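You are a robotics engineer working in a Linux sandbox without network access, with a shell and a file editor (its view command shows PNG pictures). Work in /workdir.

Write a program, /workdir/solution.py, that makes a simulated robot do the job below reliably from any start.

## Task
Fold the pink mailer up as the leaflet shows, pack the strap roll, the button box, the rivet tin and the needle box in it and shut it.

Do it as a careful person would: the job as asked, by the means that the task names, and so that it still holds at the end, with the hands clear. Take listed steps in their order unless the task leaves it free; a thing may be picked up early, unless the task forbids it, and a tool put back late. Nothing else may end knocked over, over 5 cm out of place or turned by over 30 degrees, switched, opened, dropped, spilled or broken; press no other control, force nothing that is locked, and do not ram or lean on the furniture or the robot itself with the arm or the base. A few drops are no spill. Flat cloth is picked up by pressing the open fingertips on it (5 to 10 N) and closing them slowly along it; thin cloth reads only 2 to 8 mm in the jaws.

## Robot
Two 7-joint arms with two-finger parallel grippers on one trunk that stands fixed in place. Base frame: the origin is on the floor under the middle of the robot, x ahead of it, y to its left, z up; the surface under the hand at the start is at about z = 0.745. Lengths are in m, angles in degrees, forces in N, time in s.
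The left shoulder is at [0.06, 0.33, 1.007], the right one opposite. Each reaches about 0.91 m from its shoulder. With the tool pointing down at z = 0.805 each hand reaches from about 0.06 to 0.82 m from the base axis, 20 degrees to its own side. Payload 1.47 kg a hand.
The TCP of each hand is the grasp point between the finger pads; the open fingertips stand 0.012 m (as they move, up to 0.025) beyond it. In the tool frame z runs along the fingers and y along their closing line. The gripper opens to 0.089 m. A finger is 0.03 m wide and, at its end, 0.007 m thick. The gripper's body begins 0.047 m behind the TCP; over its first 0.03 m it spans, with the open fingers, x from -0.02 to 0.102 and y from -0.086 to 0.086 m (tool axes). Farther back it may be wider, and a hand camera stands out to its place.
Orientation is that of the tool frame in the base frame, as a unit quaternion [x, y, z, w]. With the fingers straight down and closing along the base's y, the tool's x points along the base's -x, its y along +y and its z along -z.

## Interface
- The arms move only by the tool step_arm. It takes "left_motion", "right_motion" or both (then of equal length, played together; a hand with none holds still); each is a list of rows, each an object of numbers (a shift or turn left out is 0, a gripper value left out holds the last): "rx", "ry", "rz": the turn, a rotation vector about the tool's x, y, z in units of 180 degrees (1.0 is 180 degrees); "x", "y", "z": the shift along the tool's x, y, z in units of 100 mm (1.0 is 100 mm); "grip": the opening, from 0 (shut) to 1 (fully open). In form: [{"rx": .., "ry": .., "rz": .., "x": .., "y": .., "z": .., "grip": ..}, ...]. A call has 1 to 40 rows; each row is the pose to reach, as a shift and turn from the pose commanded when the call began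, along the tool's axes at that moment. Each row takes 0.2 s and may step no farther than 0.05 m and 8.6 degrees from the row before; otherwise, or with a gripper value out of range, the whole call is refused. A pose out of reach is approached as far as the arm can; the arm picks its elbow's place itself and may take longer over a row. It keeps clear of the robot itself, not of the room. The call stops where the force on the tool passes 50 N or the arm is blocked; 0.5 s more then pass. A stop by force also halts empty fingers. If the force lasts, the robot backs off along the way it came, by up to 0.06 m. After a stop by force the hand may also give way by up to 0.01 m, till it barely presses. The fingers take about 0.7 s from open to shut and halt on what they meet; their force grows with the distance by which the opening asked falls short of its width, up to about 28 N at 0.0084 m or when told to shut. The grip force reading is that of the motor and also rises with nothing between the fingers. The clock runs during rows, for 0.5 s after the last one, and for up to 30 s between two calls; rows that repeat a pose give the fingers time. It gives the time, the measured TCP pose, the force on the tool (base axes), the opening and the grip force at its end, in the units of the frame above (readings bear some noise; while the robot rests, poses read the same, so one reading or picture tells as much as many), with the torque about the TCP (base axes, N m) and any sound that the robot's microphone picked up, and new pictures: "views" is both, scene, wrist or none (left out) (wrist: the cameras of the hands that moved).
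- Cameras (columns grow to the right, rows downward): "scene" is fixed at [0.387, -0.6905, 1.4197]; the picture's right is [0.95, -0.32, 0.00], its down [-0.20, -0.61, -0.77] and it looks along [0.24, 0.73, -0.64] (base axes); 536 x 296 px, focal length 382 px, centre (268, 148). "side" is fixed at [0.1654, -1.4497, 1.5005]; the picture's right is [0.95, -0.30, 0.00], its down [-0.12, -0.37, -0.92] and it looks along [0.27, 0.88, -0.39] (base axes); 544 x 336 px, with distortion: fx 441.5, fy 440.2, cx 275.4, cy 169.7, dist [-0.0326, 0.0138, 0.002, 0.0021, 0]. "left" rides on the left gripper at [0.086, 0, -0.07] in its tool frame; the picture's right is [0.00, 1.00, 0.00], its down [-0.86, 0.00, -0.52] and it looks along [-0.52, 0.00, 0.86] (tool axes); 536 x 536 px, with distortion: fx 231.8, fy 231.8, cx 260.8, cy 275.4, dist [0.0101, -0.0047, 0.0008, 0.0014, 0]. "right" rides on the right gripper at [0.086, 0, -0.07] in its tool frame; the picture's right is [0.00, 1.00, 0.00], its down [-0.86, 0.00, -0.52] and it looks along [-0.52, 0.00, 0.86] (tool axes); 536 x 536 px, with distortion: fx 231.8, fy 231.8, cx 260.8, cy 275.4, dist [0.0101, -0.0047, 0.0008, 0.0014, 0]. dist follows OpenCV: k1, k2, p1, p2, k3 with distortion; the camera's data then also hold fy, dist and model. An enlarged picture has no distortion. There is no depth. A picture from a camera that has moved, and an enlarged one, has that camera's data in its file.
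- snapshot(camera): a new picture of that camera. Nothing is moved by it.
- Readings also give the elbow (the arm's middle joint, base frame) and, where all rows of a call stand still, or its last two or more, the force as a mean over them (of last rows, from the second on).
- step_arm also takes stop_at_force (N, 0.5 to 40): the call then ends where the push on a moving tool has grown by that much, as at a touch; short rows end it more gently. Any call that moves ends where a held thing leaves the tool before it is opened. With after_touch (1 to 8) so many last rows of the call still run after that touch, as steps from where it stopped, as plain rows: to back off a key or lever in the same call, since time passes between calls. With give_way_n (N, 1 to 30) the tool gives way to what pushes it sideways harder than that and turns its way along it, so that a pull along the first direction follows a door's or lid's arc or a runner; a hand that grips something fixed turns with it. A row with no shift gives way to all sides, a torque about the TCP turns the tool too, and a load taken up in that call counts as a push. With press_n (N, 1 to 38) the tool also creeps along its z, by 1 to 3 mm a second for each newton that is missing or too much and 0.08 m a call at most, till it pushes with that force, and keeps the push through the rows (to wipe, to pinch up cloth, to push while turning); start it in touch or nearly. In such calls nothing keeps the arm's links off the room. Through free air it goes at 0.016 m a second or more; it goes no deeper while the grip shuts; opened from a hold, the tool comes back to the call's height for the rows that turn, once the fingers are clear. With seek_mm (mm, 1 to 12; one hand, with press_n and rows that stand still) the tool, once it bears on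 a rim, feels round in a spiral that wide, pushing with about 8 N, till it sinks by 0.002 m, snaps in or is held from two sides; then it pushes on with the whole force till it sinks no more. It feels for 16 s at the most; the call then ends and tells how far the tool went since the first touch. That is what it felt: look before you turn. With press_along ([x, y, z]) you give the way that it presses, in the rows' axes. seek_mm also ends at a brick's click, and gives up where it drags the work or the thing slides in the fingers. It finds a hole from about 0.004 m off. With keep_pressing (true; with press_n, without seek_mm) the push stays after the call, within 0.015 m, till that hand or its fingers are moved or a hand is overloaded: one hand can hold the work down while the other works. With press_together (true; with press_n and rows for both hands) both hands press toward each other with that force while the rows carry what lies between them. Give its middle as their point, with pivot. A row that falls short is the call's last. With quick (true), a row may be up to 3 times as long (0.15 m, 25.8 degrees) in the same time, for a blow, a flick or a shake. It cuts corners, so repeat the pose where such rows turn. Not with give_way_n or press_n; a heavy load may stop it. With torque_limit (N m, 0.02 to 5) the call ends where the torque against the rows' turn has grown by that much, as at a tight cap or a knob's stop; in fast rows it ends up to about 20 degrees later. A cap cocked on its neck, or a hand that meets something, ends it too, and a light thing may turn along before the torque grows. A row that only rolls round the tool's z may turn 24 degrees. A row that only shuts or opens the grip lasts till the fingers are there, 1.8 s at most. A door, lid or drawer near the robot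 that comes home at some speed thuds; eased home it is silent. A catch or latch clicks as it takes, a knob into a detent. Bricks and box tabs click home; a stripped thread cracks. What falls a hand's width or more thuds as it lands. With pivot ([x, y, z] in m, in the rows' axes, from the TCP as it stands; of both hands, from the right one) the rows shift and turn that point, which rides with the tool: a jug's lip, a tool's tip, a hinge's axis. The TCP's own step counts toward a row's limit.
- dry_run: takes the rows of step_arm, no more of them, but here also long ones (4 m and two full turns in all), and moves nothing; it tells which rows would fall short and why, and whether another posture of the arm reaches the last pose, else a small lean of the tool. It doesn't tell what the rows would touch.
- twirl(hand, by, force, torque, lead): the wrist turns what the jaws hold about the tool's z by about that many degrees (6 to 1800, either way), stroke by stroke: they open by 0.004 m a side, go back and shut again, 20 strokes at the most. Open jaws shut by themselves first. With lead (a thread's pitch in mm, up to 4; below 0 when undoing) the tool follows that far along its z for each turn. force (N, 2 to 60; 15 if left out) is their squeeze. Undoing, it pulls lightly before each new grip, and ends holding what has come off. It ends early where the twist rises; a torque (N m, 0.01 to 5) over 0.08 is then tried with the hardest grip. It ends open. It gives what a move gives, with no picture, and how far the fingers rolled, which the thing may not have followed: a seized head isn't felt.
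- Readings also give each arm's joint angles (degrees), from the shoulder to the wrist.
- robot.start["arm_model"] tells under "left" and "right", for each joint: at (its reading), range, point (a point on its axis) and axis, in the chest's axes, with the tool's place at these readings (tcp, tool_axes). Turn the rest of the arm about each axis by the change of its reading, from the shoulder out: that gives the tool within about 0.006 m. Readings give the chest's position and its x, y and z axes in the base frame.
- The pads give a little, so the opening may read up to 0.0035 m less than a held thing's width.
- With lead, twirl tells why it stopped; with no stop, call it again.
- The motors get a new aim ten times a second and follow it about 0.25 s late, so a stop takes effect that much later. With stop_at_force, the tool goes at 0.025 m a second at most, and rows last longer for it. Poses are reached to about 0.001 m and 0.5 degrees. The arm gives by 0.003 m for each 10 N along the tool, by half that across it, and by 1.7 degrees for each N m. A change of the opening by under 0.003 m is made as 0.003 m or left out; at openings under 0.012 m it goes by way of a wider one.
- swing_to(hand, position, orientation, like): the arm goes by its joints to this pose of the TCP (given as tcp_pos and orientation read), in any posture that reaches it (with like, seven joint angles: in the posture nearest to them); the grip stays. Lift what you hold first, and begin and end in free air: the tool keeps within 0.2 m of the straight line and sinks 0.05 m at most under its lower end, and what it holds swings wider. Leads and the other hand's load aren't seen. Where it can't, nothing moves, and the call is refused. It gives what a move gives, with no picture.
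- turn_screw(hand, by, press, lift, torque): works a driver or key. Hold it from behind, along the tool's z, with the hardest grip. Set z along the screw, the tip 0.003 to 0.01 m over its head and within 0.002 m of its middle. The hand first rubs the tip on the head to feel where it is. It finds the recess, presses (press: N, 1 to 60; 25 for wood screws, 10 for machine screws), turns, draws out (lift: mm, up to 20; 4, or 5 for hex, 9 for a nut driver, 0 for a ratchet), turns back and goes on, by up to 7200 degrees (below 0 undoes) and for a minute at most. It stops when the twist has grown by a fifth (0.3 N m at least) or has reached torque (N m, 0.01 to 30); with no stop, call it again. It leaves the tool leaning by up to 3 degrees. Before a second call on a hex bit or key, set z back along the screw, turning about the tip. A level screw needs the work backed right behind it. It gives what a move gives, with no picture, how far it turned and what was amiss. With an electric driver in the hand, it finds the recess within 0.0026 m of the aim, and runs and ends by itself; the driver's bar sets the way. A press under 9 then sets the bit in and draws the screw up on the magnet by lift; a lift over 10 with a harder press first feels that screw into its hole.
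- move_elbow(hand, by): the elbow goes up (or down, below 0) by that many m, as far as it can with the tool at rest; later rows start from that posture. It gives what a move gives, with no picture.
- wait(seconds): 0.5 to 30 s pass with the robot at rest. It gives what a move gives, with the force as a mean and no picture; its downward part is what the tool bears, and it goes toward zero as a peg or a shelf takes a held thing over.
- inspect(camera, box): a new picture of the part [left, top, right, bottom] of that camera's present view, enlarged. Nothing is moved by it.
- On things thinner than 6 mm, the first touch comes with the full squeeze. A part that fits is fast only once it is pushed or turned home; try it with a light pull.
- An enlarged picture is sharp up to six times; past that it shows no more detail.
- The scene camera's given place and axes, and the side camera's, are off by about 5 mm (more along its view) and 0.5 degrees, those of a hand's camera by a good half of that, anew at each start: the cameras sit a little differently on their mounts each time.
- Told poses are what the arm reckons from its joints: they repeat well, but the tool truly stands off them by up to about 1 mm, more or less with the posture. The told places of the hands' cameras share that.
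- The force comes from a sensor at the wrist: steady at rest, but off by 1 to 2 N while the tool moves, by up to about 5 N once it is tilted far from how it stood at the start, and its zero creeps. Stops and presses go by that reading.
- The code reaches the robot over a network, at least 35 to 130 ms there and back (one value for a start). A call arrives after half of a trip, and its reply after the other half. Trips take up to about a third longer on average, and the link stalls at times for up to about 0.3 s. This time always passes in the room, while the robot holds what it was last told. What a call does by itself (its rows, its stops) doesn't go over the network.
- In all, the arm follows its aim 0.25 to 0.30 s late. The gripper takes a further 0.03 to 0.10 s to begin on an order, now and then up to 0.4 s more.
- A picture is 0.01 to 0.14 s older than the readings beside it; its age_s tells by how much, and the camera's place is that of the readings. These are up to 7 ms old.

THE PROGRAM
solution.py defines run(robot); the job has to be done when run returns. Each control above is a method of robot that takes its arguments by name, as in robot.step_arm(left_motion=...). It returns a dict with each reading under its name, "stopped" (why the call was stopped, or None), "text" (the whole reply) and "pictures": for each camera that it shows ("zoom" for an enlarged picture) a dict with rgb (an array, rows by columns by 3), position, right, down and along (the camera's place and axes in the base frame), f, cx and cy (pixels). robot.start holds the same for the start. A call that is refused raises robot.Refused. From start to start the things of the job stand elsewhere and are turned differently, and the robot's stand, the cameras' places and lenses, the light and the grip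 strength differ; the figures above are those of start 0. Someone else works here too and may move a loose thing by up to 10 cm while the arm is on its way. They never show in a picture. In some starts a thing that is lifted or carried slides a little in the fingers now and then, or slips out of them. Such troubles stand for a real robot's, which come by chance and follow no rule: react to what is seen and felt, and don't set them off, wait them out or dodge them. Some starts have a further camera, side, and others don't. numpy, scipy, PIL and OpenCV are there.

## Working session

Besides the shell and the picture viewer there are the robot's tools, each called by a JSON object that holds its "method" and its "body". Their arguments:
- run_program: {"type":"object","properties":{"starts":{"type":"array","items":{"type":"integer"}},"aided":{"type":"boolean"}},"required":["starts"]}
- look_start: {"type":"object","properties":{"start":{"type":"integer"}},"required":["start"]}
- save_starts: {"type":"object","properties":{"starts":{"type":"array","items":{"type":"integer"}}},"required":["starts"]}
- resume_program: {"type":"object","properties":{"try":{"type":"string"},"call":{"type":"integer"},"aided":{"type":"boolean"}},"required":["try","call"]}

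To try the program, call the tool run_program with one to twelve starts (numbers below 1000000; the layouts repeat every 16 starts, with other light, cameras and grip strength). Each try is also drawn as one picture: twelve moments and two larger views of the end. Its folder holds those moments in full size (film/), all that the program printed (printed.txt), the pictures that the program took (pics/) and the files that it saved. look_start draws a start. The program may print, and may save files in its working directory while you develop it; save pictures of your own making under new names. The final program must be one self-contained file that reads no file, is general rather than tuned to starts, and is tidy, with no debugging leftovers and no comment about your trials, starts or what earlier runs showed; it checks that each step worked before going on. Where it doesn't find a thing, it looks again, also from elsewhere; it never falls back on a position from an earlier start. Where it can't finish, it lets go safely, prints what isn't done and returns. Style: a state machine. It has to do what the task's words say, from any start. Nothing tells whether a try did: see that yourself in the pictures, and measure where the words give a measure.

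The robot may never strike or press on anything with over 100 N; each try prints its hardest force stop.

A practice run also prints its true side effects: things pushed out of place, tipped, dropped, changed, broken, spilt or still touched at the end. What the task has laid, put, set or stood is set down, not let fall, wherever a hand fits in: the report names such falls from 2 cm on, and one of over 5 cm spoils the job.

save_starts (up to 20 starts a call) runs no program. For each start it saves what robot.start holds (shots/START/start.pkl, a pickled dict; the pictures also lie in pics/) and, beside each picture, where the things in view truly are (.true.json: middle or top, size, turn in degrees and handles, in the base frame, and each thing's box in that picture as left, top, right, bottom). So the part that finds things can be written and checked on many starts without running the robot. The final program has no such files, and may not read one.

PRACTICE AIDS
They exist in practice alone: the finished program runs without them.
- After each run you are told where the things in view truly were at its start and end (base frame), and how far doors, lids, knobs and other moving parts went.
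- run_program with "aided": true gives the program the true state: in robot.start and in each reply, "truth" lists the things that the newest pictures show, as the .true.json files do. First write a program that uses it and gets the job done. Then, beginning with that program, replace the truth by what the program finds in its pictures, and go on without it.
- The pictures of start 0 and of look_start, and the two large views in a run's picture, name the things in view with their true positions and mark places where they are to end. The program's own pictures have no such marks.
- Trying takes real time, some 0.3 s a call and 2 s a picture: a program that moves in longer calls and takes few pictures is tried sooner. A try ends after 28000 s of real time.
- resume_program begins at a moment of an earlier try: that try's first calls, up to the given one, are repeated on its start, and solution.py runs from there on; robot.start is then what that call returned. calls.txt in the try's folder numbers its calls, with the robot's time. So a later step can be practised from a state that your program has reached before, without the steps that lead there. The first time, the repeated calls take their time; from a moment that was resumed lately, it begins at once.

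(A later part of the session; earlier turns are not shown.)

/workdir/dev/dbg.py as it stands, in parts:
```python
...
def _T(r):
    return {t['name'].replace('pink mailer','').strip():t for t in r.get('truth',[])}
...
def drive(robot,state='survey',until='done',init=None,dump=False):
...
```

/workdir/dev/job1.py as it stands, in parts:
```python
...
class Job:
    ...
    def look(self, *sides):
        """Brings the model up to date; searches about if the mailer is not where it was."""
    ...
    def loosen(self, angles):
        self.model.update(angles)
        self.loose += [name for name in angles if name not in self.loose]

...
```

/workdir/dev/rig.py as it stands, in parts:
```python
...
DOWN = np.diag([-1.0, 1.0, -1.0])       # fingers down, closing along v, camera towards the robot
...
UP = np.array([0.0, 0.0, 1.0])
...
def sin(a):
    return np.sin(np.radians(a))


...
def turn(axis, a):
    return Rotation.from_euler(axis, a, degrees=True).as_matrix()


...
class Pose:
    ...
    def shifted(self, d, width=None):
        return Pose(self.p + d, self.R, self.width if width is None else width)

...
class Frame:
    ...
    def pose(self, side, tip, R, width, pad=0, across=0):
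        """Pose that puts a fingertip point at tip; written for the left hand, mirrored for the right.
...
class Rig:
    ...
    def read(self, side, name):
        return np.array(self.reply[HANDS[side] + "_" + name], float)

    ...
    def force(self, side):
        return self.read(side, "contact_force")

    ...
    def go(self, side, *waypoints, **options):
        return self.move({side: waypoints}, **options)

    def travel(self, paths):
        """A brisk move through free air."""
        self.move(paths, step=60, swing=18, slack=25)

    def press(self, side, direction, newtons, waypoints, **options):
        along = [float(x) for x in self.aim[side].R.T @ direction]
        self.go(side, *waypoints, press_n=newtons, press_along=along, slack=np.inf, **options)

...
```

```bash
cd /workdir; cat dev/see.py
```

```text
# ---------------------------------------------------------------- the mailer's shape

def rectangle(u0, u1, v0, v1):
    return [(u0, v0), (u1, v0), (u1, v1), (u0, v1)]


def mailer_panels():
    """name: (parent, point on the crease, direction away from it, outline), all in the flat blank."""
    notch = [(-124 + 10 * sin(a), -10 * cos(a)) for a in range(0, 181, 30)]
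    tuck = [(244.3, 81.5), (282, 81.5), (291, 78), (296, 72), (298.5, 63)]
    panels = {"floor": (None, (0, 0), (1, 0), rectangle(-61.5, 61.5, -98, 98)),
              "front": ("floor", (-61.5, 0), (-1, 0), [(-61.5, -95), (-124, -95), *notch, (-124, 95), (-61.5, 95)]),
              "back": ("floor", (61.5, 0), (1, 0), rectangle(61.5, 124.5, -95, 95)),
              "lid": ("back", (124.5, 0), (1, 0), rectangle(124.5, 244.3, -87, 87)),
              "tuck": ("lid", (244.3, 0), (1, 0), tuck + [(u, -v) for u, v in tuck[::-1]])}
    ear = [(64, 95), (122, 95), (119.5, 127.5), (106.5, 151.3), (64, 151.3)]
    wing = [(125, 87), (127, 96), (133, 107), (155, 127), (177, 140), (217, 140), (235, 87)]
    tabs = [(55.5, 228), (41, 228), (40, 230.3), (22, 230.3), (21, 228)]
    inner = [(-58, 168), (58, 168), *tabs, *[(-u, v) for u, v in tabs[::-1]]]
    for s, side in HANDS.items():
        for name, parent, v, outline in (("front ear", "front", 95, [(-u, v) for u, v in ear]), ("back ear", "back", 95, ear),
                                         ("outer", "floor", 98, rectangle(-63, 63, 98, 161)),
                                         ("top", side + " outer", 161, rectangle(-58, 58, 161, 168)),
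                                         ("inner", side + " top", 168, inner), ("wing", "lid", 87, wing)):
            panels[f"{side} {name}"] = (parent, (0, s * v), (0, s), [(a, s * b) for a, b in outline])
    return panels


PANELS = mailer_panels()


def placements(model):
    """Rotation and shift that take each panel from the flat blank to the base frame."""
    box = Frame(model["x"], model["y"], model["yaw"])
    placed = {"floor": (box.R, box.origin)}
    for name, (parent, (u, v), (du, dv), _) in list(PANELS.items())[1:]:
        fold = turn("y", -du * model.get(name, 0)) if du else turn("x", dv * model.get(name, 0))
        crease = np.array([u, v, CARD / 2])
        R, shift = placed[parent]
        placed[name] = (R @ fold, shift + R @ (crease - fold @ crease))
    return placed


def lifted(outline, z):
    return np.column_stack([outline, np.full(len(outline), z)])


def cut_edges(name):
    """Indices of the outline's edges that are cut, not creased."""
    outline = np.array(PANELS[name][3], float)
    creases = [(np.array(at), np.array(way)) for other, (parent, at, way, _) in PANELS.items() if parent and name in (other, parent)]
    return [i for i in range(len(outline)) if not any(np.abs((outline[[i - 1, i]] - at) @ way).max() < .1 for at, way in creases)]


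SLOTS = [lifted(rectangle(e * 19.5, e * 43.5, s * 89.7, s * 92.7), 1.5) for e in (1, -1) for s in (1, -1)]
CUTS = {name: cut_edges(name) for name in PANELS}


# ---------------------------------------------------------------- pictures

MOUNT = ("pitch", "pan", "roll", "right", "down", "along", "bleed")     # a hand camera's errors; bleed is of edges, in pixels
OPEN_TIP = np.array([14.1, 49.6, 12.3])                         # what the camera sees as the end of an open finger
BALL = np.array([(cos(a) * cos(b), sin(a) * cos(b), sin(b)) for a in range(0, 360, 30) for b in range(-90, 91, 30)])


def arm_balls(tool, elbow):
    """Balls that cover a hand and its forearm."""
    spots = [((0, s * (tool.width / 2 + 3), z), 16) for s in (1, -1) for z in (12, -4)]
    spots += [((0, s * y, z), r) for s in (1, -1) for y, z, r in ((12 + tool.width / 2, -30, 22), (25 + tool.width / 4, -60, 32), (25, -100, 45))]
    spots += [((88, 0, -80), 26), ((55, 0, -105), 26), ((0, 0, -150), 55), ((0, 0, -200), 58)]
    wrist = tool.p - 260 * tool.R[:, 2]
    return [(tool.p + tool.R @ at, r) for at, r in spots] + [(wrist + t * (elbow - wrist), 65) for t in np.linspace(0, 1, 8)]


class View:
    """An undistorted hand-camera picture with its colours told relative to the table's."""

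    def __init__(self, hand, picture, tool, table=None, other=None):
        self.hand, self.tool = hand, tool
        self.K = np.array([[picture["f"], 0, picture["cx"] - .5], [0, picture.get("fy", picture["f"]), picture["cy"] - .5], [0, 0, 1]])
        self.rgb = cv2.undistort(np.ascontiguousarray(picture["rgb"]), self.K, np.array(picture.get("dist", np.zeros(5)), float))
        self.told = 1000 * np.array(picture["position"], float), np.column_stack([picture["right"], picture["down"], picture["along"]])
        self.mount({})
        logs = np.log(cv2.GaussianBlur(self.rgb.astype(np.float32), (0, 0), .7) + 6)
        colour = np.dstack([logs[..., 0] - logs[..., 1], logs[..., 2] - logs[..., 1], logs[..., 1]]).astype(np.float32)
        self.table = self.table_colour(colour) if table is None else table
        self.red, self.blue, self.light = np.moveaxis(colour - self.table, 2, 0)
        self.pink = ramp(self.red + self.blue, .26, .46) * ramp(self.red, .14, .22) * ramp(self.blue, .02, .08) * (self.light > -1.9)
        disc = cv2.getStructuringElement(cv2.MORPH_ELLIPSE, (5, 5))
        light = np.ascontiguousarray(self.light)
        striped = cv2.morphologyEx(light, cv2.MORPH_CLOSE, disc) - cv2.morphologyEx(light, cv2.MORPH_OPEN, disc)
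        self.pink *= 1 - ramp(striped, .12, .3)
        self.clear = self.unhidden(other)

    @staticmethod
    def table_colour(colour):
        """The table is the large, bright, greenest part of the picture."""
        pixels = cv2.blur(colour, (7, 7))[:420:3, ::3].reshape(-1, 3)
        pixels = pixels[pixels[:, 2] > np.percentile(pixels[:, 2], 90) - .6]
        magenta = pixels[:, 0] + pixels[:, 1]
        return np.median(pixels[magenta < np.percentile(magenta, 8) + .06], axis=0)

    def unhidden(self, other):
        """The part of the picture that this hand and the other arm, given as balls, leave free."""
        hidden = np.zeros(self.pink.shape, np.uint8)
        half, tip = self.tool.width / 2, tip_length(self.tool.width)
        for s in (1, -1):
            for block in ([(0, 0), (8, 0), (0, 42), (16, 42)], [(-14, 40), (18, 36), (-25, 62), (55, 60)]):
                corners = np.array([(x, s * (half + y), tip - back) for y, back in block for x in (-16, 16)])
                cv2.fillConvexPoly(hidden, cv2.convexHull(self.project(self.tool.p + corners @ self.tool.R.T).astype(np.int32)), 1)
        for centre, radius in other or ():
            if (centre - self.place) @ self.axes[:, 2] > radius / 2:
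                ball = centre + radius * BALL
                cv2.fillConvexPoly(hidden, cv2.convexHull(np.clip(self.project(ball), -3e3, 3e3).astype(np.int32)), 1)
        hidden = cv2.dilate(hidden, np.ones((17, 17), np.uint8))
        hidden[410:], hidden[:3], hidden[:, :3], hidden[:, -3:] = 1, 1, 1, 1
        return 1 - hidden.astype(np.float32)

    def mount(self, model):
        offsets = np.array([model.get(f"{self.hand} {name}", 0) for name in MOUNT])
        place, axes = self.told
        self.place, self.axes = place + axes @ offsets[3:6], axes @ turn("xyz", offsets[:3])
        return self

    def project(self, points):
        seen = (points - self.place) @ self.axes
        return (seen / np.maximum(seen[..., 2:], 8)) @ self.K[:2].T

    def on_plane(self, pixels, z):
        rays = np.column_stack([pixels, np.ones(len(pixels))]) @ np.linalg.inv(self.K).T @ self.axes.T
        return self.place + rays * ((z - self.place[2]) / rays[:, 2:])

    def fingertips(self):
        """Pairs of a fingertip's place and the pixel where it shows, for fully open fingers."""
        found = []
        for s in (1, -1) if self.tool.width > JAW - 1 else ():
            tip = self.tool.p + self.tool.R @ (OPEN_TIP * [1, s, 1])
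            left, top = np.round(self.project(tip)).astype(int) - 24
            patch = np.exp(self.light[top:top + 48, left:left + 48])
            ground = np.percentile(patch[:8], 10)
            dark = 1 - ramp(patch, .35 * ground, .85 * ground)
            rows = np.flatnonzero((dark > .5).sum(axis=1) > 5)
            if ground > .55 and len(rows) and 8 < rows[0] < 38:
                end = dark[rows[0] - 4:rows[0] + 4]
                column = end[5:].sum(axis=0) @ np.arange(48) / end[5:].sum()
                row = rows[0] + 3.5 - end[:, int(column) - 2:int(column) + 4].sum(axis=0).mean()
                found.append((tip, np.array([left + column, top + row])))
        return found

    def draw(self, model):
        """Where the picture would be pink: on the card's faces, but not on its cut edges."""
        self.mount(model)
        canvas = np.zeros((2 * len(self.rgb),) * 2, np.uint8)
        fixed = lambda points: np.round((self.project(points) * 2 + .5) * 16).astype(np.int32)
        layers = []
        for name, (R, shift) in placements(model).items():
            faces = [lifted(PANELS[name][3], z) @ R.T + shift for z in (0, CARD)]
            middle = faces[0].mean(axis=0)
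            if (self.place - middle) @ R[:, 2] < 0:
                faces.reverse()
            layers.append((middle[2] > TABLE + 6, -np.linalg.norm(self.place - middle), name, faces))
        for raised, _, name, (far, near) in sorted(layers, key=lambda layer: layer[:2]):
            near, far = fixed(near), fixed(far)
            for i in CUTS[name] if raised else ():
                cv2.fillConvexPoly(canvas, np.array([near[i - 1], near[i], far[i], far[i - 1]]), 0, shift=4)
            cv2.fillPoly(canvas, [near], 255, shift=4)
            if name == "floor":
                cv2.fillPoly(canvas, [fixed(Frame(model["x"], model["y"], model["yaw"]).point(slot)) for slot in SLOTS], 60, shift=4)
        drawn = cv2.resize(canvas, None, fx=.5, fy=.5, interpolation=cv2.INTER_AREA).astype(np.float32) / 255
        rim = cv2.morphologyEx(drawn, cv2.MORPH_GRADIENT, cv2.getStructuringElement(cv2.MORPH_CROSS, (3, 3)))
        return drawn + rim * model.get(self.hand + " bleed", 0) / 2


def ramp(x, low, high):
    return np.clip((x - low) / (high - low), 0, 1)


def misfit(views, model, blur):
    shrink, parts = max(1, int(blur / 1.5)), []
    for view in views:
        gap = cv2.resize((view.draw(model) - view.pink) * view.clear, None, fx=1 / shrink, fy=1 / shrink, interpolation=cv2.INTER_AREA)
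        parts.append(cv2.GaussianBlur(gap, (0, 0), blur / shrink).ravel() * shrink)
    return np.concatenate(parts)


def fit(views, model, names, blurs=(8, 8, 4, 4, 2, 2, 1.2, 1.2), also=lambda model: []):
    """Adjusts the named values of the model till its drawing matches the pictures."""
    model = dict(model)
    for blur in blurs:
        errors = lambda changes: np.concatenate([misfit(views, {**model, **changes}, blur), also({**model, **changes})])
        steps = np.array([.12 if name.split()[-1] in ("yaw", *MOUNT[:3]) else .4 for name in names]) * blur
        slopes = np.array([errors({name: model.get(name, 0) + step}) - errors({name: model.get(name, 0) - step})
                           for name, step in zip(names, steps)]) / 2
        used = np.abs(slopes).max(axis=0) > 1e-3
        slopes, now = slopes[:, used], errors({})[used]
        change = np.linalg.solve(slopes @ slopes.T + .1 * np.eye(len(names)), -slopes @ now)
        for name, amount in zip(names, change * steps * min(1, 6 / (np.abs(change).max() + 1e-6))):
            model[name] = model.get(name, 0) + amount
    return model


def calibrate(views, model):
    """Finds the flat blank and, from its perspective and the fingertips, how the cameras really sit."""
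    names = [f"{hand} {name}" for hand in sorted({view.hand for view in views}) for name in MOUNT]
    spread = np.resize([.3, .3, .3, 2, 2, 2, 1], len(names))
    tips = [(view, *tip) for view in views for tip in view.mount({}).fingertips()]

    def also(trial):
        return np.concatenate([[trial.get(name, 0) for name in names] / spread] +
                              [2 * (view.mount(trial).project(place) - pixel) for view, place, pixel in tips])
    return fit(views, model, ["x", "y", "yaw"] + names, (4, 3, 2, 2, 1.5, 1.5), also)


def mismatch(views, model):
    """The share of the drawn mailer that the pictures don't bear out, and the reverse."""
    drawn = [view.draw(model) * view.clear for view in views]
    wrong = sum(cv2.erode(np.abs(d - view.pink * view.clear), np.ones((3, 3))).sum() for d, view in zip(drawn, views))
    return wrong / (sum(d.sum() for d in drawn) + 1)


# ---------------------------------------------------------------- the table from above

CELL = 3.0
GRID = np.dstack(np.meshgrid(np.arange(120, 960, CELL), np.arange(-750, 750, CELL), indexing="ij"))


def from_above(views, layer, z=TABLE + CARD):
    """Map of a picture layer on a level plane, and of where that plane is seen."""
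    total, seen = 0, 0
    for view in views:
        pixels = view.project(np.dstack([GRID, np.full(GRID.shape[:2], z)])).astype(np.float32)
        total = total + cv2.remap((layer(view) * view.clear).astype(np.float32), pixels, None, cv2.INTER_LINEAR)
        seen = seen + cv2.remap(view.clear, pixels, None, cv2.INTER_LINEAR)
    return total / np.maximum(seen, 1e-3), seen > .5


def find_blank(views):
    """Rough place of the flat blank, or None."""
    pink, seen = from_above(views, lambda view: view.pink)
    votes, best = np.where(seen, 2 * pink - 1, 0).astype(np.float32), (0.45, None)
    for yaw in range(-66, 67, 6):
        stencil = np.zeros((221, 221), np.float32)
        for *_, outline in PANELS.values():
            corners = np.array(outline) @ turn("z", yaw)[:2, :2].T / CELL + 110
            cv2.fillPoly(stencil, [np.round(corners[:, ::-1]).astype(np.int32)], 1)
        score = cv2.filter2D(votes, -1, stencil / stencil.sum(), borderType=cv2.BORDER_CONSTANT)
        if score.max() > best[0]:
            x, y = GRID[np.unravel_index(score.argmax(), score.shape)]
            best = (score.max(), {"x": x, "y": y, "yaw": yaw})
    return best[1]


def find_table_edge(views):
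    green, _ = from_above(views, lambda view: (np.abs(view.red) < .09) & (np.abs(view.blue) < .09) & (view.light > -.6), TABLE)
    green = cv2.morphologyEx((green > .5).astype(np.uint8), cv2.MORPH_OPEN, np.ones((5, 5), np.uint8))
    columns = green.any(axis=0) & (np.abs(GRID[0, :, 1]) < 450)
    return np.percentile(GRID[green.argmax(axis=0), 0, 0][columns], 20)


def find_tray_rims(views, edge):
    rim, _ = from_above(views, lambda view: (view.red - view.blue > .3) & (view.red > .1) & (view.light > -.8), TABLE + 10)
    count, labels, stats, _ = cv2.connectedComponentsWithStats(((rim > .45) & (GRID[..., 0] > edge + 15)).astype(np.uint8))
    return GRID[(labels > 0) & (stats[labels, cv2.CC_STAT_AREA] > 15)]


def work_place(model, edge, rims):
    """Where to fold: square to the robot, within easy reach, with room for a finger beside both flaps."""
    x = max(edge + 72, 440)
    ends = np.array([(u, s * v, 0) for s in (1, -1) for u, v in ((-58, 230), (-30, 230), (0, 230), (30, 230), (58, 230), (120, 150), (200, 141))])

    def room(y, t):
        at = Frame(*((1 - t) * np.array([model["x"], model["y"], model["yaw"]]) + t * np.array([x, y, 0])))
        return np.linalg.norm(at.point(ends)[:, None, :2] - rims, axis=2).min(initial=99)

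    def merit(y):
        return min(room(y, 1) - 12, min(room(y, t) for t in (.2, .4, .6, .8)), 25) - .04 * abs(y)
    return Frame(x, max(model["y"] + np.arange(-60, 61, 3), key=merit), 0)
```

```bash
cd /workdir; ls runs | tail -30; ls dev/old
```

```text
002_start0
003_start0
004_start0
005_start0
006_start0
007_start0
008_start0
009_start0
010_start0
011_start0
012_start0
013_start0
014_start0
015_start0
016_start0
017_start0
018_start0
019_start0
020_start0
021_start1
021_start3
021_start6
021_start9
022_start10
022_start3
022_start6
rig.py
sk1.py
sk2.py
sk3.py
t1.py
t2.py
t3.py
t4.py
t5.py
t6.py
```

View /workdir/start0/pics/000_scene.png

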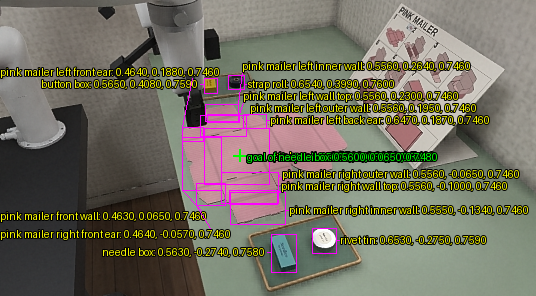

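```bash
cd /workdir; for r in 022_start3 022_start6 022_start10; do cat runs/$r/printed.txt; done; ls runs/022_start3 runs/022_start3/*/; cat runs/022_start3/calls.txt | cut -c1-220
```

```text
== survey 0.0
2 SEEN 451.7 -64.4 y32.1  mis 0.01 |  | 449 -65 746 y33 t0 | L 0.0 0.0 -0.1 R 0.2 -0.5 0.0 
2 SEEN 451.0 -65.4 y32.7  mis 0.00 |  | 449 -65 746 y33 t0 | L 0.0 0.0 -0.1 R 0.2 -0.5 0.0 
   goal [440.         -80.39932342 745.        ] 300.0
== front_wall 1.6
8 SEEN 449.5 -65.8 y32.7  mis 0.00 |  | 449 -65 746 y33 t0 | L 0.7 0.1 -0.2 R 0.5 -0.2 0.3 
12 SEEN 451.1 -67.1 y32.8  mis 0.00 |  | 451 -66 746 y33 t0 | L -6.1 4.0 19.0 R 0.2 -0.4 0.2 
18 edge [ 2.3 -0.1  0.4] |  | 453 -66 746 y33 t0 | L -4.4 4.7 20.6 R -4.7 -6.7 3.9 
20 lifted |  | 454 -66 746 y34 t0 | L -3.5 4.3 20.0 R 0.0 -0.5 -0.3 
TROUBLE the flap slipped off the finger
20  |  | 454 -66 746 y34 t0 | L -3.5 4.3 20.0 R 0.0 -0.5 -0.3 
== survey 0.0
2 SEEN 579.2 -146.9 y-9.8  mis 0.01 |  | 579 -148 746 y-9 t0 | L -0.2 0.0 0.4 R 0.2 0.0 -0.1 
2 SEEN 579.0 -147.6 y-9.0  mis 0.01 |  | 579 -148 746 y-9 t0 | L -0.2 0.0 0.4 R 0.2 0.0 -0.1 
   goal [ 471.         -129.63032612  745.        ] 399.0
== front_wall 2.0
8 SEEN 578.3 -147.8 y-9.1  mis 0.00 |  | 579 -148 746 y-9 t0 | L -0.2 -0.2 -0.2 R 0.3 -0.2 0.0 
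13 SEEN 579.7 -149.0 y-9.1  mis 0.00 |  | 580 -149 746 y-9 t0 | L -5.7 5.2 19.6 R 0.2 0.2 0.1 
19 edge [ 4.8 -1.6 -0.1] |  | 584 -150 746 y-8 t0 | L -1.8 2.5 18.7 R -8.0 -1.0 3.6 
21 lifted |  | 586 -151 746 y-7 t0 | L 0.2 1.0 18.7 R 0.1 0.2 -0.2 
TROUBLE the flap slipped off the finger
21  |  | 586 -151 746 y-7 t0 | L 0.2 1.0 18.7 R 0.1 0.2 -0.2 
== survey 0.0
2 SEEN 392.5 10.9 y-7.6  mis 0.00 |  | 395 12 746 y-7 t0 | L 0.2 0.3 0.4 R 0.1 -0.1 0.1 
2 SEEN 394.7 11.5 y-7.5  mis 0.00 |  | 395 12 746 y-7 t0 | L 0.2 0.3 0.4 R 0.1 -0.1 0.1 
   goal [440.          14.48527988 745.        ] 249.0
== front_wall 1.6
8 SEEN 394.1 11.6 y-7.5  mis 0.00 |  | 395 12 746 y-7 t0 | L 0.2 0.4 0.1 R 0.1 0.1 0.3 
12 SEEN 394.6 12.1 y-7.5  mis 0.00 |  | 396 12 746 y-7 t0 | L 0.4 0.1 0.2 R -6.7 -4.8 20.1 
18 edge [4.3 1.2 0.7] |  | 399 13 746 y-8 t0 | L -7.1 3.0 3.9 R -2.6 -3.1 19.3 
21 lifted |  | 400 14 746 y-9 t0 | L 0.3 -0.2 -0.1 R -1.9 -2.1 18.9 
TROUBLE the flap slipped off the finger
21  |  | 400 14 746 y-9 t0 | L 0.3 -0.2 -0.1 R -1.9 -2.1 18.9 
runs/022_start3:
calls.txt
film
film.png
fit01_left.jpg
fit01_right.jpg
fit02_left.jpg
fit02_right.jpg
fit03_right.jpg
fit04_right.jpg
pics
printed.txt
solution.py
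state_front_wall.txt
state_survey.txt

runs/022_start3/film/:
00_0s.png
01_0s.png
02_8s.png
03_8s.png
04_14s.png
05_14s.png
06_20s.png
07_20s.png
08_20s.png
09_20s.png
10_20s.png
11_20s.png

runs/022_start3/pics/:
000_left.json
000_left.png
000_right.json
000_right.png
000_scene.json
000_scene.png
000_side.json
000_side.png
002_left.json
002_left.png
003_right.json
003_right.png
006_right.json
006_right.png
010_right.json
010_right.png
017_left.json
017_left.png
018_right.json
018_right.png
019_scene.json
019_scene.png
1 1.6 s step_arm
2 1.6 s snapshot
3 1.7 s snapshot
4 7.8 s step_arm
5 7.9 s snapshot
6 9.2 s step_arm
7 10.6 s step_arm
8 12.0 s step_arm
9 12.0 s snapshot
10 13.8 s step_arm
11 15.3 s step_arm
12 17.7 s step_arm
13 20.1 s step_arm
14 20.1 s snapshot
15 20.2 s snapshot
16 20.2 s snapshot
```

```bash
cd /workdir; cat runs/021_start1/printed.txt | cut -c1-200; cat runs/020_start0/printed.txt | cut -c1-200; cat dev/kin.py dev/off.py dev/mont.py
```

```text
== survey 0.0
2 SEEN 422.4 27.3 y4.1  mis 0.01 |  | 422 30 746 y5 t0 | L -0.1 0.3 -0.3 R 0.0 -0.1 -0.1 
2 SEEN 421.2 29.4 y4.4  mis 0.00 |  | 422 30 746 y5 t0 | L -0.1 0.3 -0.3 R 0.0 -0.1 -0.1 
   goal [440.          23.39042845 745.        ] 249.0 [np.float64(0.4), np.float64(-0.3), np.float64(0.3), np.float64(1.5), np.float64(0.5), np.float64(-1.1), np.float64(-0.0), np.float64(-0.0), np.f
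== front_wall 1.7
   dry 1 left hand would fall short: row 3, 4, 5 (row 3: the arm would meet the robot's body; short by 0.009 m and 13.0 degrees; another posture of the arm reaches the last pose)
   dry -1 every row is in reach
8 SEEN 419.3 29.1 y4.4  mis 0.00 |  | 422 30 746 y5 t0 | L -0.1 -0.2 0.2 R -0.1 0.2 0.2 
12 hold |  | 422 29 746 y5 t0 | L -6.0 4.2 19.3 R 0.0 0.0 0.2 
   edge [-0.8  1.6 -0.8]
19 lifted | rfe=49 | 423 29 746 y4 t0 | L -5.1 4.2 19.0 R -1.4 -2.4 1.4 
   SHORT right hand out of reach, approached as far as the arm can: row 8 (row 8: the arm would meet the robot's body; short by 0.021 m and 0.0 degrees)
TROUBLE a pose is out of reach
24  | rfe=20 | 423 29 746 y4 t0 | L -4.6 4.0 18.9 R 0.0 -0.1 0.1 
STATE {'model': {'x': 419.3, 'y': 29.05, 'yaw': 4.35, 'left pitch': 0.43, 'left pan': -0.28, 'left roll': 0.27, 'left right': 1.48, 'left down': 0.52, 'left along': -1.08, 'left bleed': -0.01, 'right 
159 hold | bw=72 fw=84 lbe=-5 lfe=41 rfe=92 | 476 17 746 y12 t0 | L -5.3 4.7 19.1 R 0.2 -0.2 0.0 
164 edge | bw=72 lbe=-5 lfe=41 rbe=89 rfe=92 | 476 17 746 y12 t0 | L -5.7 5.1 21.0 R -0.2 -2.5 4.4 
   edge [ 0.6  2.5 10.1]
167 lifted | bw=72 lbe=-5 lfe=41 rbe=89 rfe=92 | 477 17 746 y12 t0 | L -5.1 4.4 18.7 R -0.3 -0.2 -0.1 
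   at [  0.6 187.5  83.8] [198.14745855  81.99393227]
168 let go | bw=72 fw=84 lbe=-5 lfe=41 | 477 17 746 y12 t0 | L -6.2 5.4 21.5 R 0.0 0.2 -0.1 
172 45 | bw=72 fw=84 lbe=-5 lfe=41 | 477 17 746 y12 t0 | L -5.1 4.5 18.8 R 0.2 -0.4 -0.4 
175 90 | bw=72 fw=84 lbe=-5 lfe=41 rbe=89 rfe=92 | 477 17 746 y12 t0 | L -5.3 4.0 18.6 R -0.3 0.4 -0.6 
176 t30 | bw=72 fw=84 lbe=-5 lfe=41 rbe=89 rfe=92 | 477 16 746 y12 t0 | L -4.9 4.3 18.7 R 0.1 0.1 0.3 
177 t45 | bw=72 lbe=-5 lfe=41 rbe=89 rfe=92 | 477 16 746 y12 t0 | L -4.0 3.6 20.1 R -0.1 0.2 0.1 
178 53 | bw=72 lbe=-5 lfe=41 rbe=89 rfe=92 | 477 16 746 y12 t0 | L -4.5 4.1 19.8 R -0.1 0.3 0.1 
   w 40.7 0.0
179 61 | bw=72 lbe=-5 lfe=41 rbe=89 rfe=92 | 477 16 746 y12 t0 | L -4.2 4.2 19.9 R -0.3 0.1 0.3 
   w 37.699999999999996 0.1
181 69 | bw=72 fw=84 lbe=-5 lfe=41 rbe=89 rfe=92 | 477 16 746 y12 t0 | L -4.2 4.1 20.0 R 0.0 0.1 0.5 
   w 34.8 0.1
182 77 | bw=72 fw=84 lbe=-5 lfe=41 rbe=89 rfe=92 | 477 16 746 y12 t0 | L -4.1 4.2 20.3 R -0.2 -0.1 -0.2 
   w 27.400000000000002 0.0
183 84 | bw=72 fw=84 lbe=-5 lfe=41 rbe=89 rfe=92 | 477 16 746 y12 t0 | L -3.9 3.8 19.6 R 0.0 -0.2 0.3 
   w 20.0 0.1
184 squeeze | bw=72 fw=84 lbe=-5 lfe=41 rbe=90 rfe=92 | 477 16 746 y12 t0 | L -3.9 3.7 19.9 R 0.0 -0.4 0.2 
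   w 5.6 0.2
185 open | bw=72 fw=84 lbe=-5 lfe=41 rbe=90 rfe=92 | 477 16 746 y12 t0 | L -3.8 4.1 19.8 R 0.2 -0.4 0.0 
import numpy as np,pickle
from scipy.spatial.transform import Rotation as Rot
M=pickle.load(open('/workdir/shots/0/start.pkl','rb'))['arm_model']
CH=np.array([0,0,1.007])
def rod(a,t):
    K=np.array([[0,-a[2],a[1]],[a[2],0,-a[0]],[-a[1],a[0],0]]); return np.eye(3)+np.sin(t)*K+(1-np.cos(t))*K@K
class Kin:
    def __init__(s,h):
        m=M[h]; s.q0=np.radians(m['at']); s.P=np.array(m['point'])+CH; s.A=np.array(m['axis']); s.A/=np.linalg.norm(s.A,axis=1)[:,None]
        s.t=np.array(m['tcp'])+CH; s.R=Rot.from_matrix(np.array(m['tool_axes']).T).as_matrix(); s.lim=np.radians(m['range'])
    def fk(s,q):
        R=np.eye(3);t=np.zeros(3);P=[];A=[]
        for i in range(7):
            p=R@s.P[i]+t;a=R@s.A[i];P.append(p);A.append(a)
            r=rod(a,q[i]-s.q0[i]);R=r@R;t=r@(t-p)+p
        return R@s.t+t,R@s.R,np.array(P),np.array(A)
    def ik(s,p,R,q,n=60,up=.02):
        q=q.copy()
        for k in range(n):
            t,r,P,A=s.fk(q)
            e=np.r_[p-t,.25*Rot.from_matrix(R@r.T).as_rotvec()]
            J=np.vstack([np.cross(A,t-P).T,.25*A.T])
            if np.linalg.norm(e)<2e-4 and k>2:break
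            Ji=J.T@np.linalg.inv(J@J.T+1e-4*np.eye(6))
            g=np.zeros(7);g[:3]=np.cross(A[:3],P[3]-P[:3])[:,2]*up*10
            g+=np.clip(s.lim[:,0]+.25-q,0,1)*.3-np.clip(q-s.lim[:,1]+.25,0,1)*.3
            dq=Ji@e+(np.eye(7)-Ji@J)@g*(k<n-10)
            q=np.clip(q+dq*min(1,.2/max(1e-9,abs(dq).max())),s.lim[:,0]+.03,s.lim[:,1]-.03)
        return q,np.linalg.norm(e)
    def caps(s,q):
        t,R,P,A=s.fk(q)
        return [(P[1],P[2],.06),(P[2],P[3],.06),(P[3],P[4]-A[4]*np.sign(A[4]@(P[4]-P[3]))*.25,.055),(P[4]-A[4]*np.sign(A[4]@(P[4]-P[3]))*.25,P[4],.048),(P[4],t-R[:,2]*.24,.05),(t-R[:,2]*.24,t-R[:,2]*.13,.045),
          (t+R@[0,.022,-.08],t+R@[0,.022,-.13],.037),(t+R@[0,-.022,-.08],t+R@[0,-.022,-.13],.037),(t+R@[0,0,-.04],t+R@[0,0,.01],.018),(t+R@[.09,0,-.079],t+R@[.04,0,-.115],.018)]
def segd(a,b,c,d):
    t=np.linspace(0,1,9)[:,None]
    return np.linalg.norm((a+(b-a)*t)[:,None]-(c+(d-c)*t)[None],axis=2).min()
K={h:Kin(h) for h in('left','right')}
def gap(ql,qr):
    return min((segd(a,b,c,d)-r-s,i,j) for i,(a,b,r) in enumerate(K['left'].caps(ql)) for j,(c,d,s) in enumerate(K['right'].caps(qr)))
def orient(z,x):
    z=np.array(z,float);z/=np.linalg.norm(z);x=np.array(x,float);x-=z*(x@z);x/=np.linalg.norm(x);return np.column_stack([x,np.cross(z,x),z])
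# offline helpers
import pickle,json,glob,time,sys
exec(open('/workdir/dev/rig.py').read()); exec(open('/workdir/dev/see.py').read())
def truth(i):
    T={}
    for f in glob.glob(f'/workdir/shots/{i}/pics/*.true.json'):
        for t in json.load(open(f))['things']: T[t['name']]=t
    return T
def start(i): return pickle.load(open(f'/workdir/shots/{i}/start.pkl','rb'))
def pic(f):
    c=json.load(open(f[:-4]+'.json')); c['rgb']=cv2.imread(f)[...,::-1].copy(); return c
def overlay(v,shape,scale=1):
    d=v.draw(shape); im=v.rgb[...,::-1].copy()
    im=cv2.resize(im,None,fx=scale,fy=scale,interpolation=cv2.INTER_CUBIC); d=cv2.resize(d,None,fx=scale,fy=scale,interpolation=cv2.INTER_CUBIC)
    cs,_=cv2.findContours((d>.5).astype(np.uint8),cv2.RETR_LIST,cv2.CHAIN_APPROX_NONE); cv2.drawContours(im,cs,-1,(0,255,0),1); return im
def tool(s,h): return Pose(1000*np.array(s[h+'_tcp_pos']),Rotation.from_quat(s[h+'_orientation']).as_matrix(),1000*s[h+'_width'])
def fview(f,width=0,table=None):
    c=pic(f); A=np.column_stack([c['right'],c['down'],c['along']])
    C=np.column_stack([[0,1,0],[-.8567,0,-.5159],[-.5159,0,.8567]]); R=A@C.T
    return View(f[:-4].split('_')[-1],c,Pose(1000*np.array(c['position'])-R@[86,0,-70],R,width),table)
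import sys,cv2,numpy as np
# mont.py cols width [r] files...
a=sys.argv[1:]; c=int(a[0]); w=int(a[1]); a=a[2:]
rot=a[0]=='r'
if rot:a=a[1:]
ims=[]
for f in a:
    i=cv2.imread(f)
    if rot:i=i[::-1,::-1].copy()
    i=cv2.resize(i,(w,int(i.shape[0]*w/i.shape[1])),interpolation=cv2.INTER_CUBIC if w>i.shape[1] else cv2.INTER_AREA)
    cv2.putText(i,f.split('/')[-1][:-4],(3,14),0,.5,(0,255,255),1); ims.append(i)
rows=[]
for k in range(0,len(ims),c):
    r=ims[k:k+c]; h=max(i.shape[0] for i in r)
    o=np.zeros((h,w*c,3),np.uint8)
    for j,i in enumerate(r):o[:i.shape[0],j*w:(j+1)*w]=i
    rows.append(o)
cv2.imwrite('/tmp/m.png',np.vstack(rows))
```

```bash
cd /workdir; python3 dev/mont.py 2 700 runs/022_start3/film/04_14s.png runs/022_start3/film/06_20s.png runs/022_start3/pics/018_right.png runs/022_start3/pics/017_left.png; cat dev/old/sk1.py
```

```text
SLANT=35
def ear_pose(box, s, e, th, ga, width, be=SLANT, r0=34, a0=34, under=True):
    r=np.array([e*cos(th),0,sin(th)]); m=np.array([-e*sin(th),0,cos(th)]); V=np.array([0,1.,0])
    a=cos(ga)*V+sin(ga)*m; n=-sin(ga)*V+cos(ga)*m
    z=-(cos(be)*a+sin(be)*r); R=np.column_stack([np.cross(-n,z),-n,z])
    if e>0: R=R@HALF_TURN
    off=(max(width,3)/2-1.5) if under else 0
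    return box.pose(s,np.array([e*61.5,95,1.5])+r0*r+a0*a+off*n,R,width)
def gam(th): return np.interp(th,[0,30,90,145],[50,35,10,-22])
def hold(rig,s,box,u,v,lean=15,n=20,high=True):
    R=turn('x',-lean)@DOWN
    P=lambda z:box.pose(s,[u,v,z+7*sin(lean)],R,0)
    rig.go(s,*[P(90)]*high,P(9))
    rig.go(s,P(-3),step=3,stop_at_force=3)
    rig.press(s,-UP,n,[rig.aim[s]]*4,keep_pressing=True); say(rig,'hold')
def unhold(rig,s,dz=30):
    rig.resync(s); rig.go(s,rig.aim[s].shifted(dz*UP))
def lift_edge(rig,s,box,u,hinge,L,flip,top,N=4):
    R=turn('x',-3)@DOWN; pad=1
    if flip: R=R@HALF_TURN; pad=-1
    P=lambda v,z:box.pose(s,[u,v,z],R,80,pad)
    rig.go(s,P(hinge+L+5,90),P(hinge+L+5,6))
    rig.go(s,P(hinge+L+5,-4),step=2,stop_at_force=2)
    d=box.local(rig.aim[s].p,s)-box.local(P(hinge+L+5,0).p,s); print('   touch',d.round(1))
    inward=box.R@[0,-s,0]
    rig.press(s,inward,N,[rig.aim[s].shifted(-.5*UP)]*5); say(rig,'edge')
    a=rig.aim[s]; print('   edge',(box.local(a.p,s)-box.local(P(hinge+L,0).p,s)).round(1))
    rig.press(s,cos(top/2)*inward-sin(top/2)*UP,N,[a.shifted(L*sin(g)*UP+L*(1-cos(g))*inward) for g in span(0,top,top/8)]); say(rig,'lifted')
    print('   at',(box.local(rig.aim[s].p,s)-box.local(P(0,0).p,s)).round(1))
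    rig.go(s,rig.aim[s].shifted(-(L*(1-cos(top))+18)*inward),step=15); say(rig,'let go')
def pinch(rig,s,box,e):
    lift_edge(rig,s,box,e*88,95,56.5,e>0,52)
    box=truebox(rig)
    f=ear_pose(box,s,e,0,50,40); out=box.R@[0,s,0]
    rig.go(s,f.shifted(55*out+10*UP),f.shifted(52*out-11*UP))
    rig.go(s,f.shifted(18*out-11*UP),f,step=10); say(rig,'fork')
    rig.go(s,*[ear_pose(box,s,e,0,50,w) for w in(30,20,13,0,0)]); say(rig,'pinch'); print('   w',rig.measured(s).width,rig.read(s,'grasp_force'))
    return box
def walls(robot,rig,s):
    box=truebox(rig)
    rig.move({-s:[box.pose(-s,[25,80,150],DOWN,0)],s:[box.pose(s,[-88,120,150],DOWN,80)]})
    hold(rig,-s,box,25,50)
    box=pinch(rig,s,truebox(rig),-1)
    unhold(rig,-s,30)
    goal=Frame(472,box.origin[1]-5,0)
    rig.move({s:[ear_pose(goal,s,-1,0,50,0)],-s:[goal.pose(-s,[25,50,30],turn('x',-15)@DOWN,0)]},step=15); say(rig,'moved')
    box=goal
    hold(rig,-s,box,25,50,high=False)
    for a,b in((0,30),(30,90),(90,145)):
        rig.go(s,*[ear_pose(box,s,-1,t,gam(t),0) for t in span(a,b,6)],views='scene' if b==145 else 'none'); say(rig,b)
    rig.wait(6)
    rig.go(s,*[ear_pose(box,s,-1,t,gam(t)*(t-88)/57,0) for t in span(145,88,7)]); say(rig,88)
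    rig.go(s,ear_pose(box,s,-1,88,0,30,under=False))
    a=rig.aim[s]; rig.go(s,a.shifted(-70*a.R[:,2])); say(rig,'off')
    box=truebox(rig)
    p=box.pose(s,[88,130,150],DOWN@HALF_TURN,80)
    rig.go(s,box.pose(s,[-30,200,200],turn('x',-15)@DOWN,80))
    rig.reply=robot.swing_to(hand=HANDS[s],position=list(p.p/1000),orientation=list(Rotation.from_matrix(p.R).as_quat()),like=[70,-20,-40,115,-15,75,37]); rig.resync(s)
    robot.snapshot(camera=HANDS[s])
    box=pinch(rig,s,truebox(rig),1)
    for a,b in((0,30),(30,60)):
        rig.go(s,*[ear_pose(box,s,1,t,gam(t),0) for t in span(a,b,6)]); say(rig,b)
    unhold(rig,-s,90)
    rig.go(-s,box.pose(-s,[-30,300,200],turn('x',-15)@DOWN,0),views='scene'); say(rig,'away')
    for a,b in((60,90),(90,120),(120,145)):
        rig.go(s,*[ear_pose(box,s,1,t,gam(t),0) for t in span(a,b,6)],views='scene' if b==145 else 'none'); say(rig,b); print(rig.read(s,'joint angles'))
    rig.wait(6)
    rig.go(s,*[ear_pose(box,s,1,t,gam(t)*(t-88)/57,0) for t in span(145,88,7)]); say(rig,88)
    rig.go(s,ear_pose(box,s,1,88,0,30,under=False))
    a=rig.aim[s]; rig.go(s,a.shifted(-70*a.R[:,2]),views='scene'); say(rig,'off')
```

View /tmp/m.png

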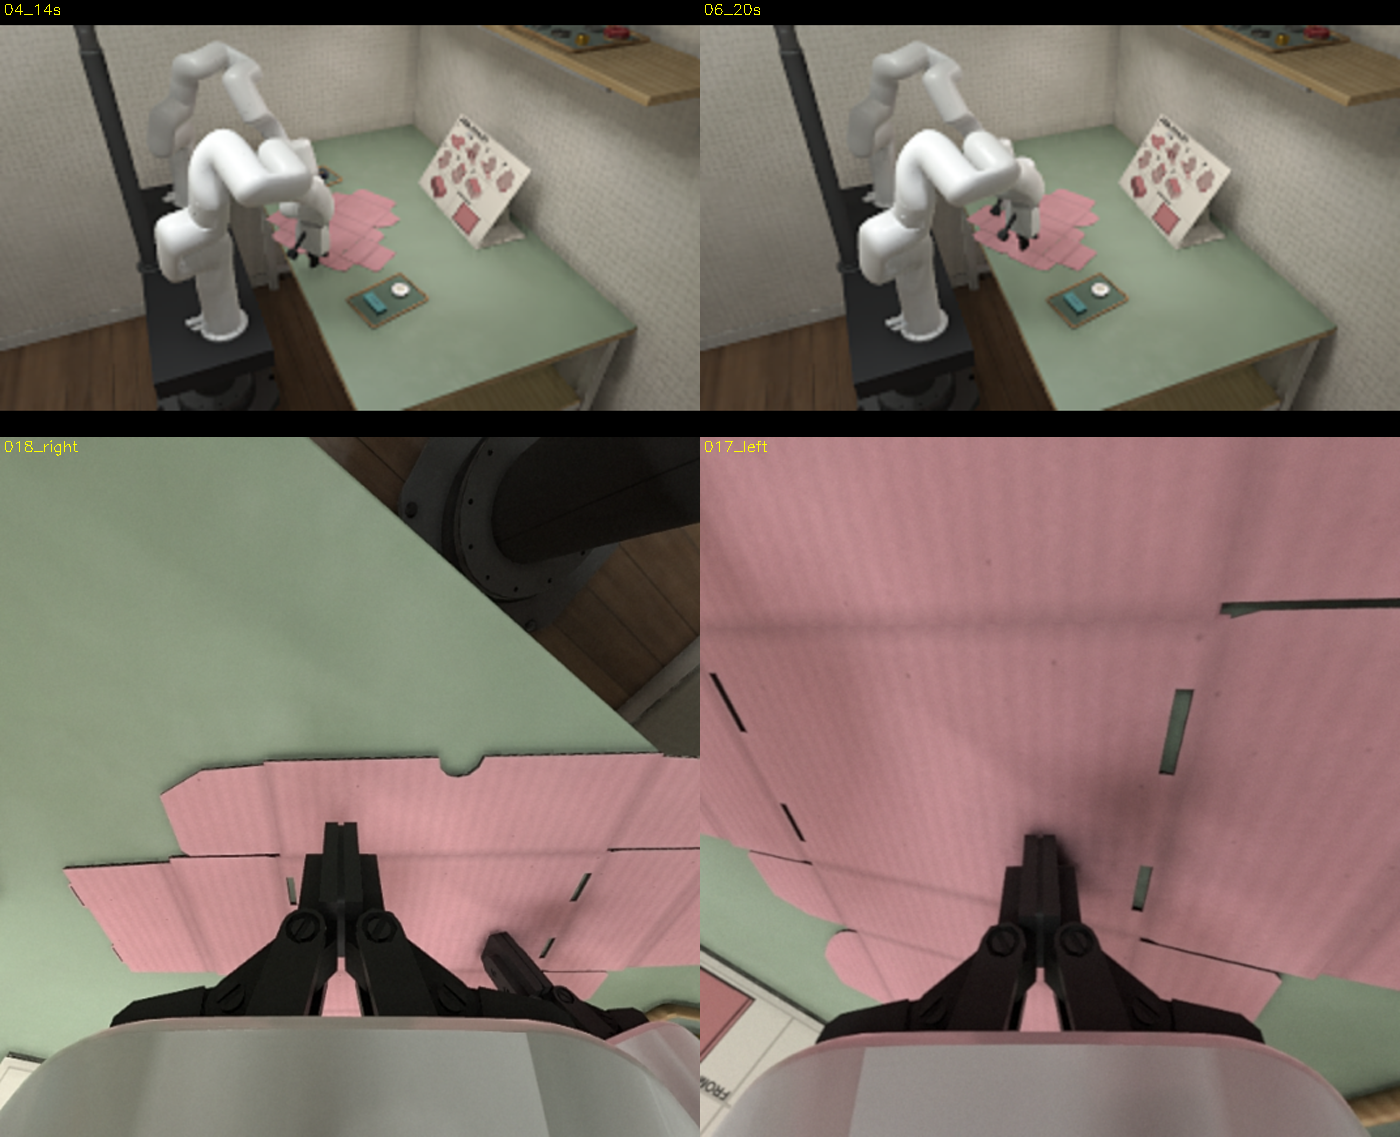

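```bash
cd /workdir; cat > dev/exp1.py <<'EOF'
def exp(robot):
    job=drive(robot,until='front_wall'); rig=job.rig; s=job.worker
    box=job.box
    H=lambda z: box.pose(-s,[45,22,z+7*sin(25)],leaning(25,roll=170),0)
    rig.travel({-s:[box.pose(-s,[45,150,170],leaning(roll=a),0) for a in(60,120,170)]+[H(110)], s:[box.pose(s,[-110,120,150],DOWN,0)]})
    rig.go(-s,H(90),H(9)); rig.go(-s,H(-4),step=3,stop_at_force=3); rig.press(-s,-UP,25,[rig.aim[-s]]*4,keep_pressing=True)
    job.look(s)
    for name in ('side','outer','pad'):
        box=job.box
        F={'side':lambda d,z: box.pose(s,[-d,35,z],DOWN,0,across=-15),
           'outer':lambda d,z: box.pose(s,[-d-7,35,z],leaning(roll=90),0),
           'pad':lambda d,z: box.pose(s,[-d,35,z],leaning(tilt=3.5,roll=90),76,-1)}[name]
        inward=box.R[:,0]
        rig.travel({s:[F(131,70)]})
        rig.go(s,F(131,6)); t=rig.go(s,F(131,-3),step=2,stop_at_force=2)
        print(name,'touch',t,((rig.aim[s].p-F(124,0).p)@box.R).round(1),(rig.force(s)@box.R).round(1),rig.aim[s].R[:,1].round(1))
        rig.press(s,inward,8,[rig.aim[s].shifted(.2*UP)]*9)
        for dz in (0,1.5,1.5,2,3,4,6):
            if dz: rig.press(s,inward,8,[rig.aim[s].shifted(dz/2*UP),rig.aim[s].shifted(dz*UP)])
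            a=_T(rig.reply).get('front wall',{}).get('now')
            print('  ',((rig.aim[s].p-F(124,0).p)@box.R).round(1),(rig.force(s)@box.R).round(1),a)
            if np.linalg.norm(rig.force(s))<1: break
        rig.go(s,rig.aim[s].shifted(-25*inward),rig.aim[s].shifted(-25*inward+100*UP))
        job.loosen({'front':0}); job.look(s)
EOF
cat dev/rig.py dev/see.py dev/job1.py dev/dbg.py dev/exp1.py > solution.py; printf '\n\ndef run(robot):\n    exp(robot)\n' >> solution.py
python3 - <<'EOF'
exec(open('/workdir/dev/rig.py').read())
def leaning(lean=0, tilt=0, roll=0):
    return turn("y", -tilt) @ turn("x", -lean) @ turn("z", roll) @ DOWN
print(leaning(tilt=3.5,roll=90).round(2))
print(leaning(lean=3.5).round(2))
EOF
```

```text
[[-0.   -1.    0.06]
 [-1.    0.    0.  ]
 [-0.   -0.06 -1.  ]]
[[-1.    0.    0.  ]
 [ 0.    1.   -0.06]
 [ 0.   -0.06 -1.  ]]
```

```bash
cd /workdir; sed -i 's/leaning(tilt=3.5,roll=90),76,-1)/leaning(tilt=3.5,roll=90),76,1)/' dev/exp1.py; cat dev/rig.py dev/see.py dev/job1.py dev/dbg.py dev/exp1.py > solution.py; printf '\n\ndef run(robot):\n    exp(robot)\n' >> solution.py
```

```text
(no output)
```

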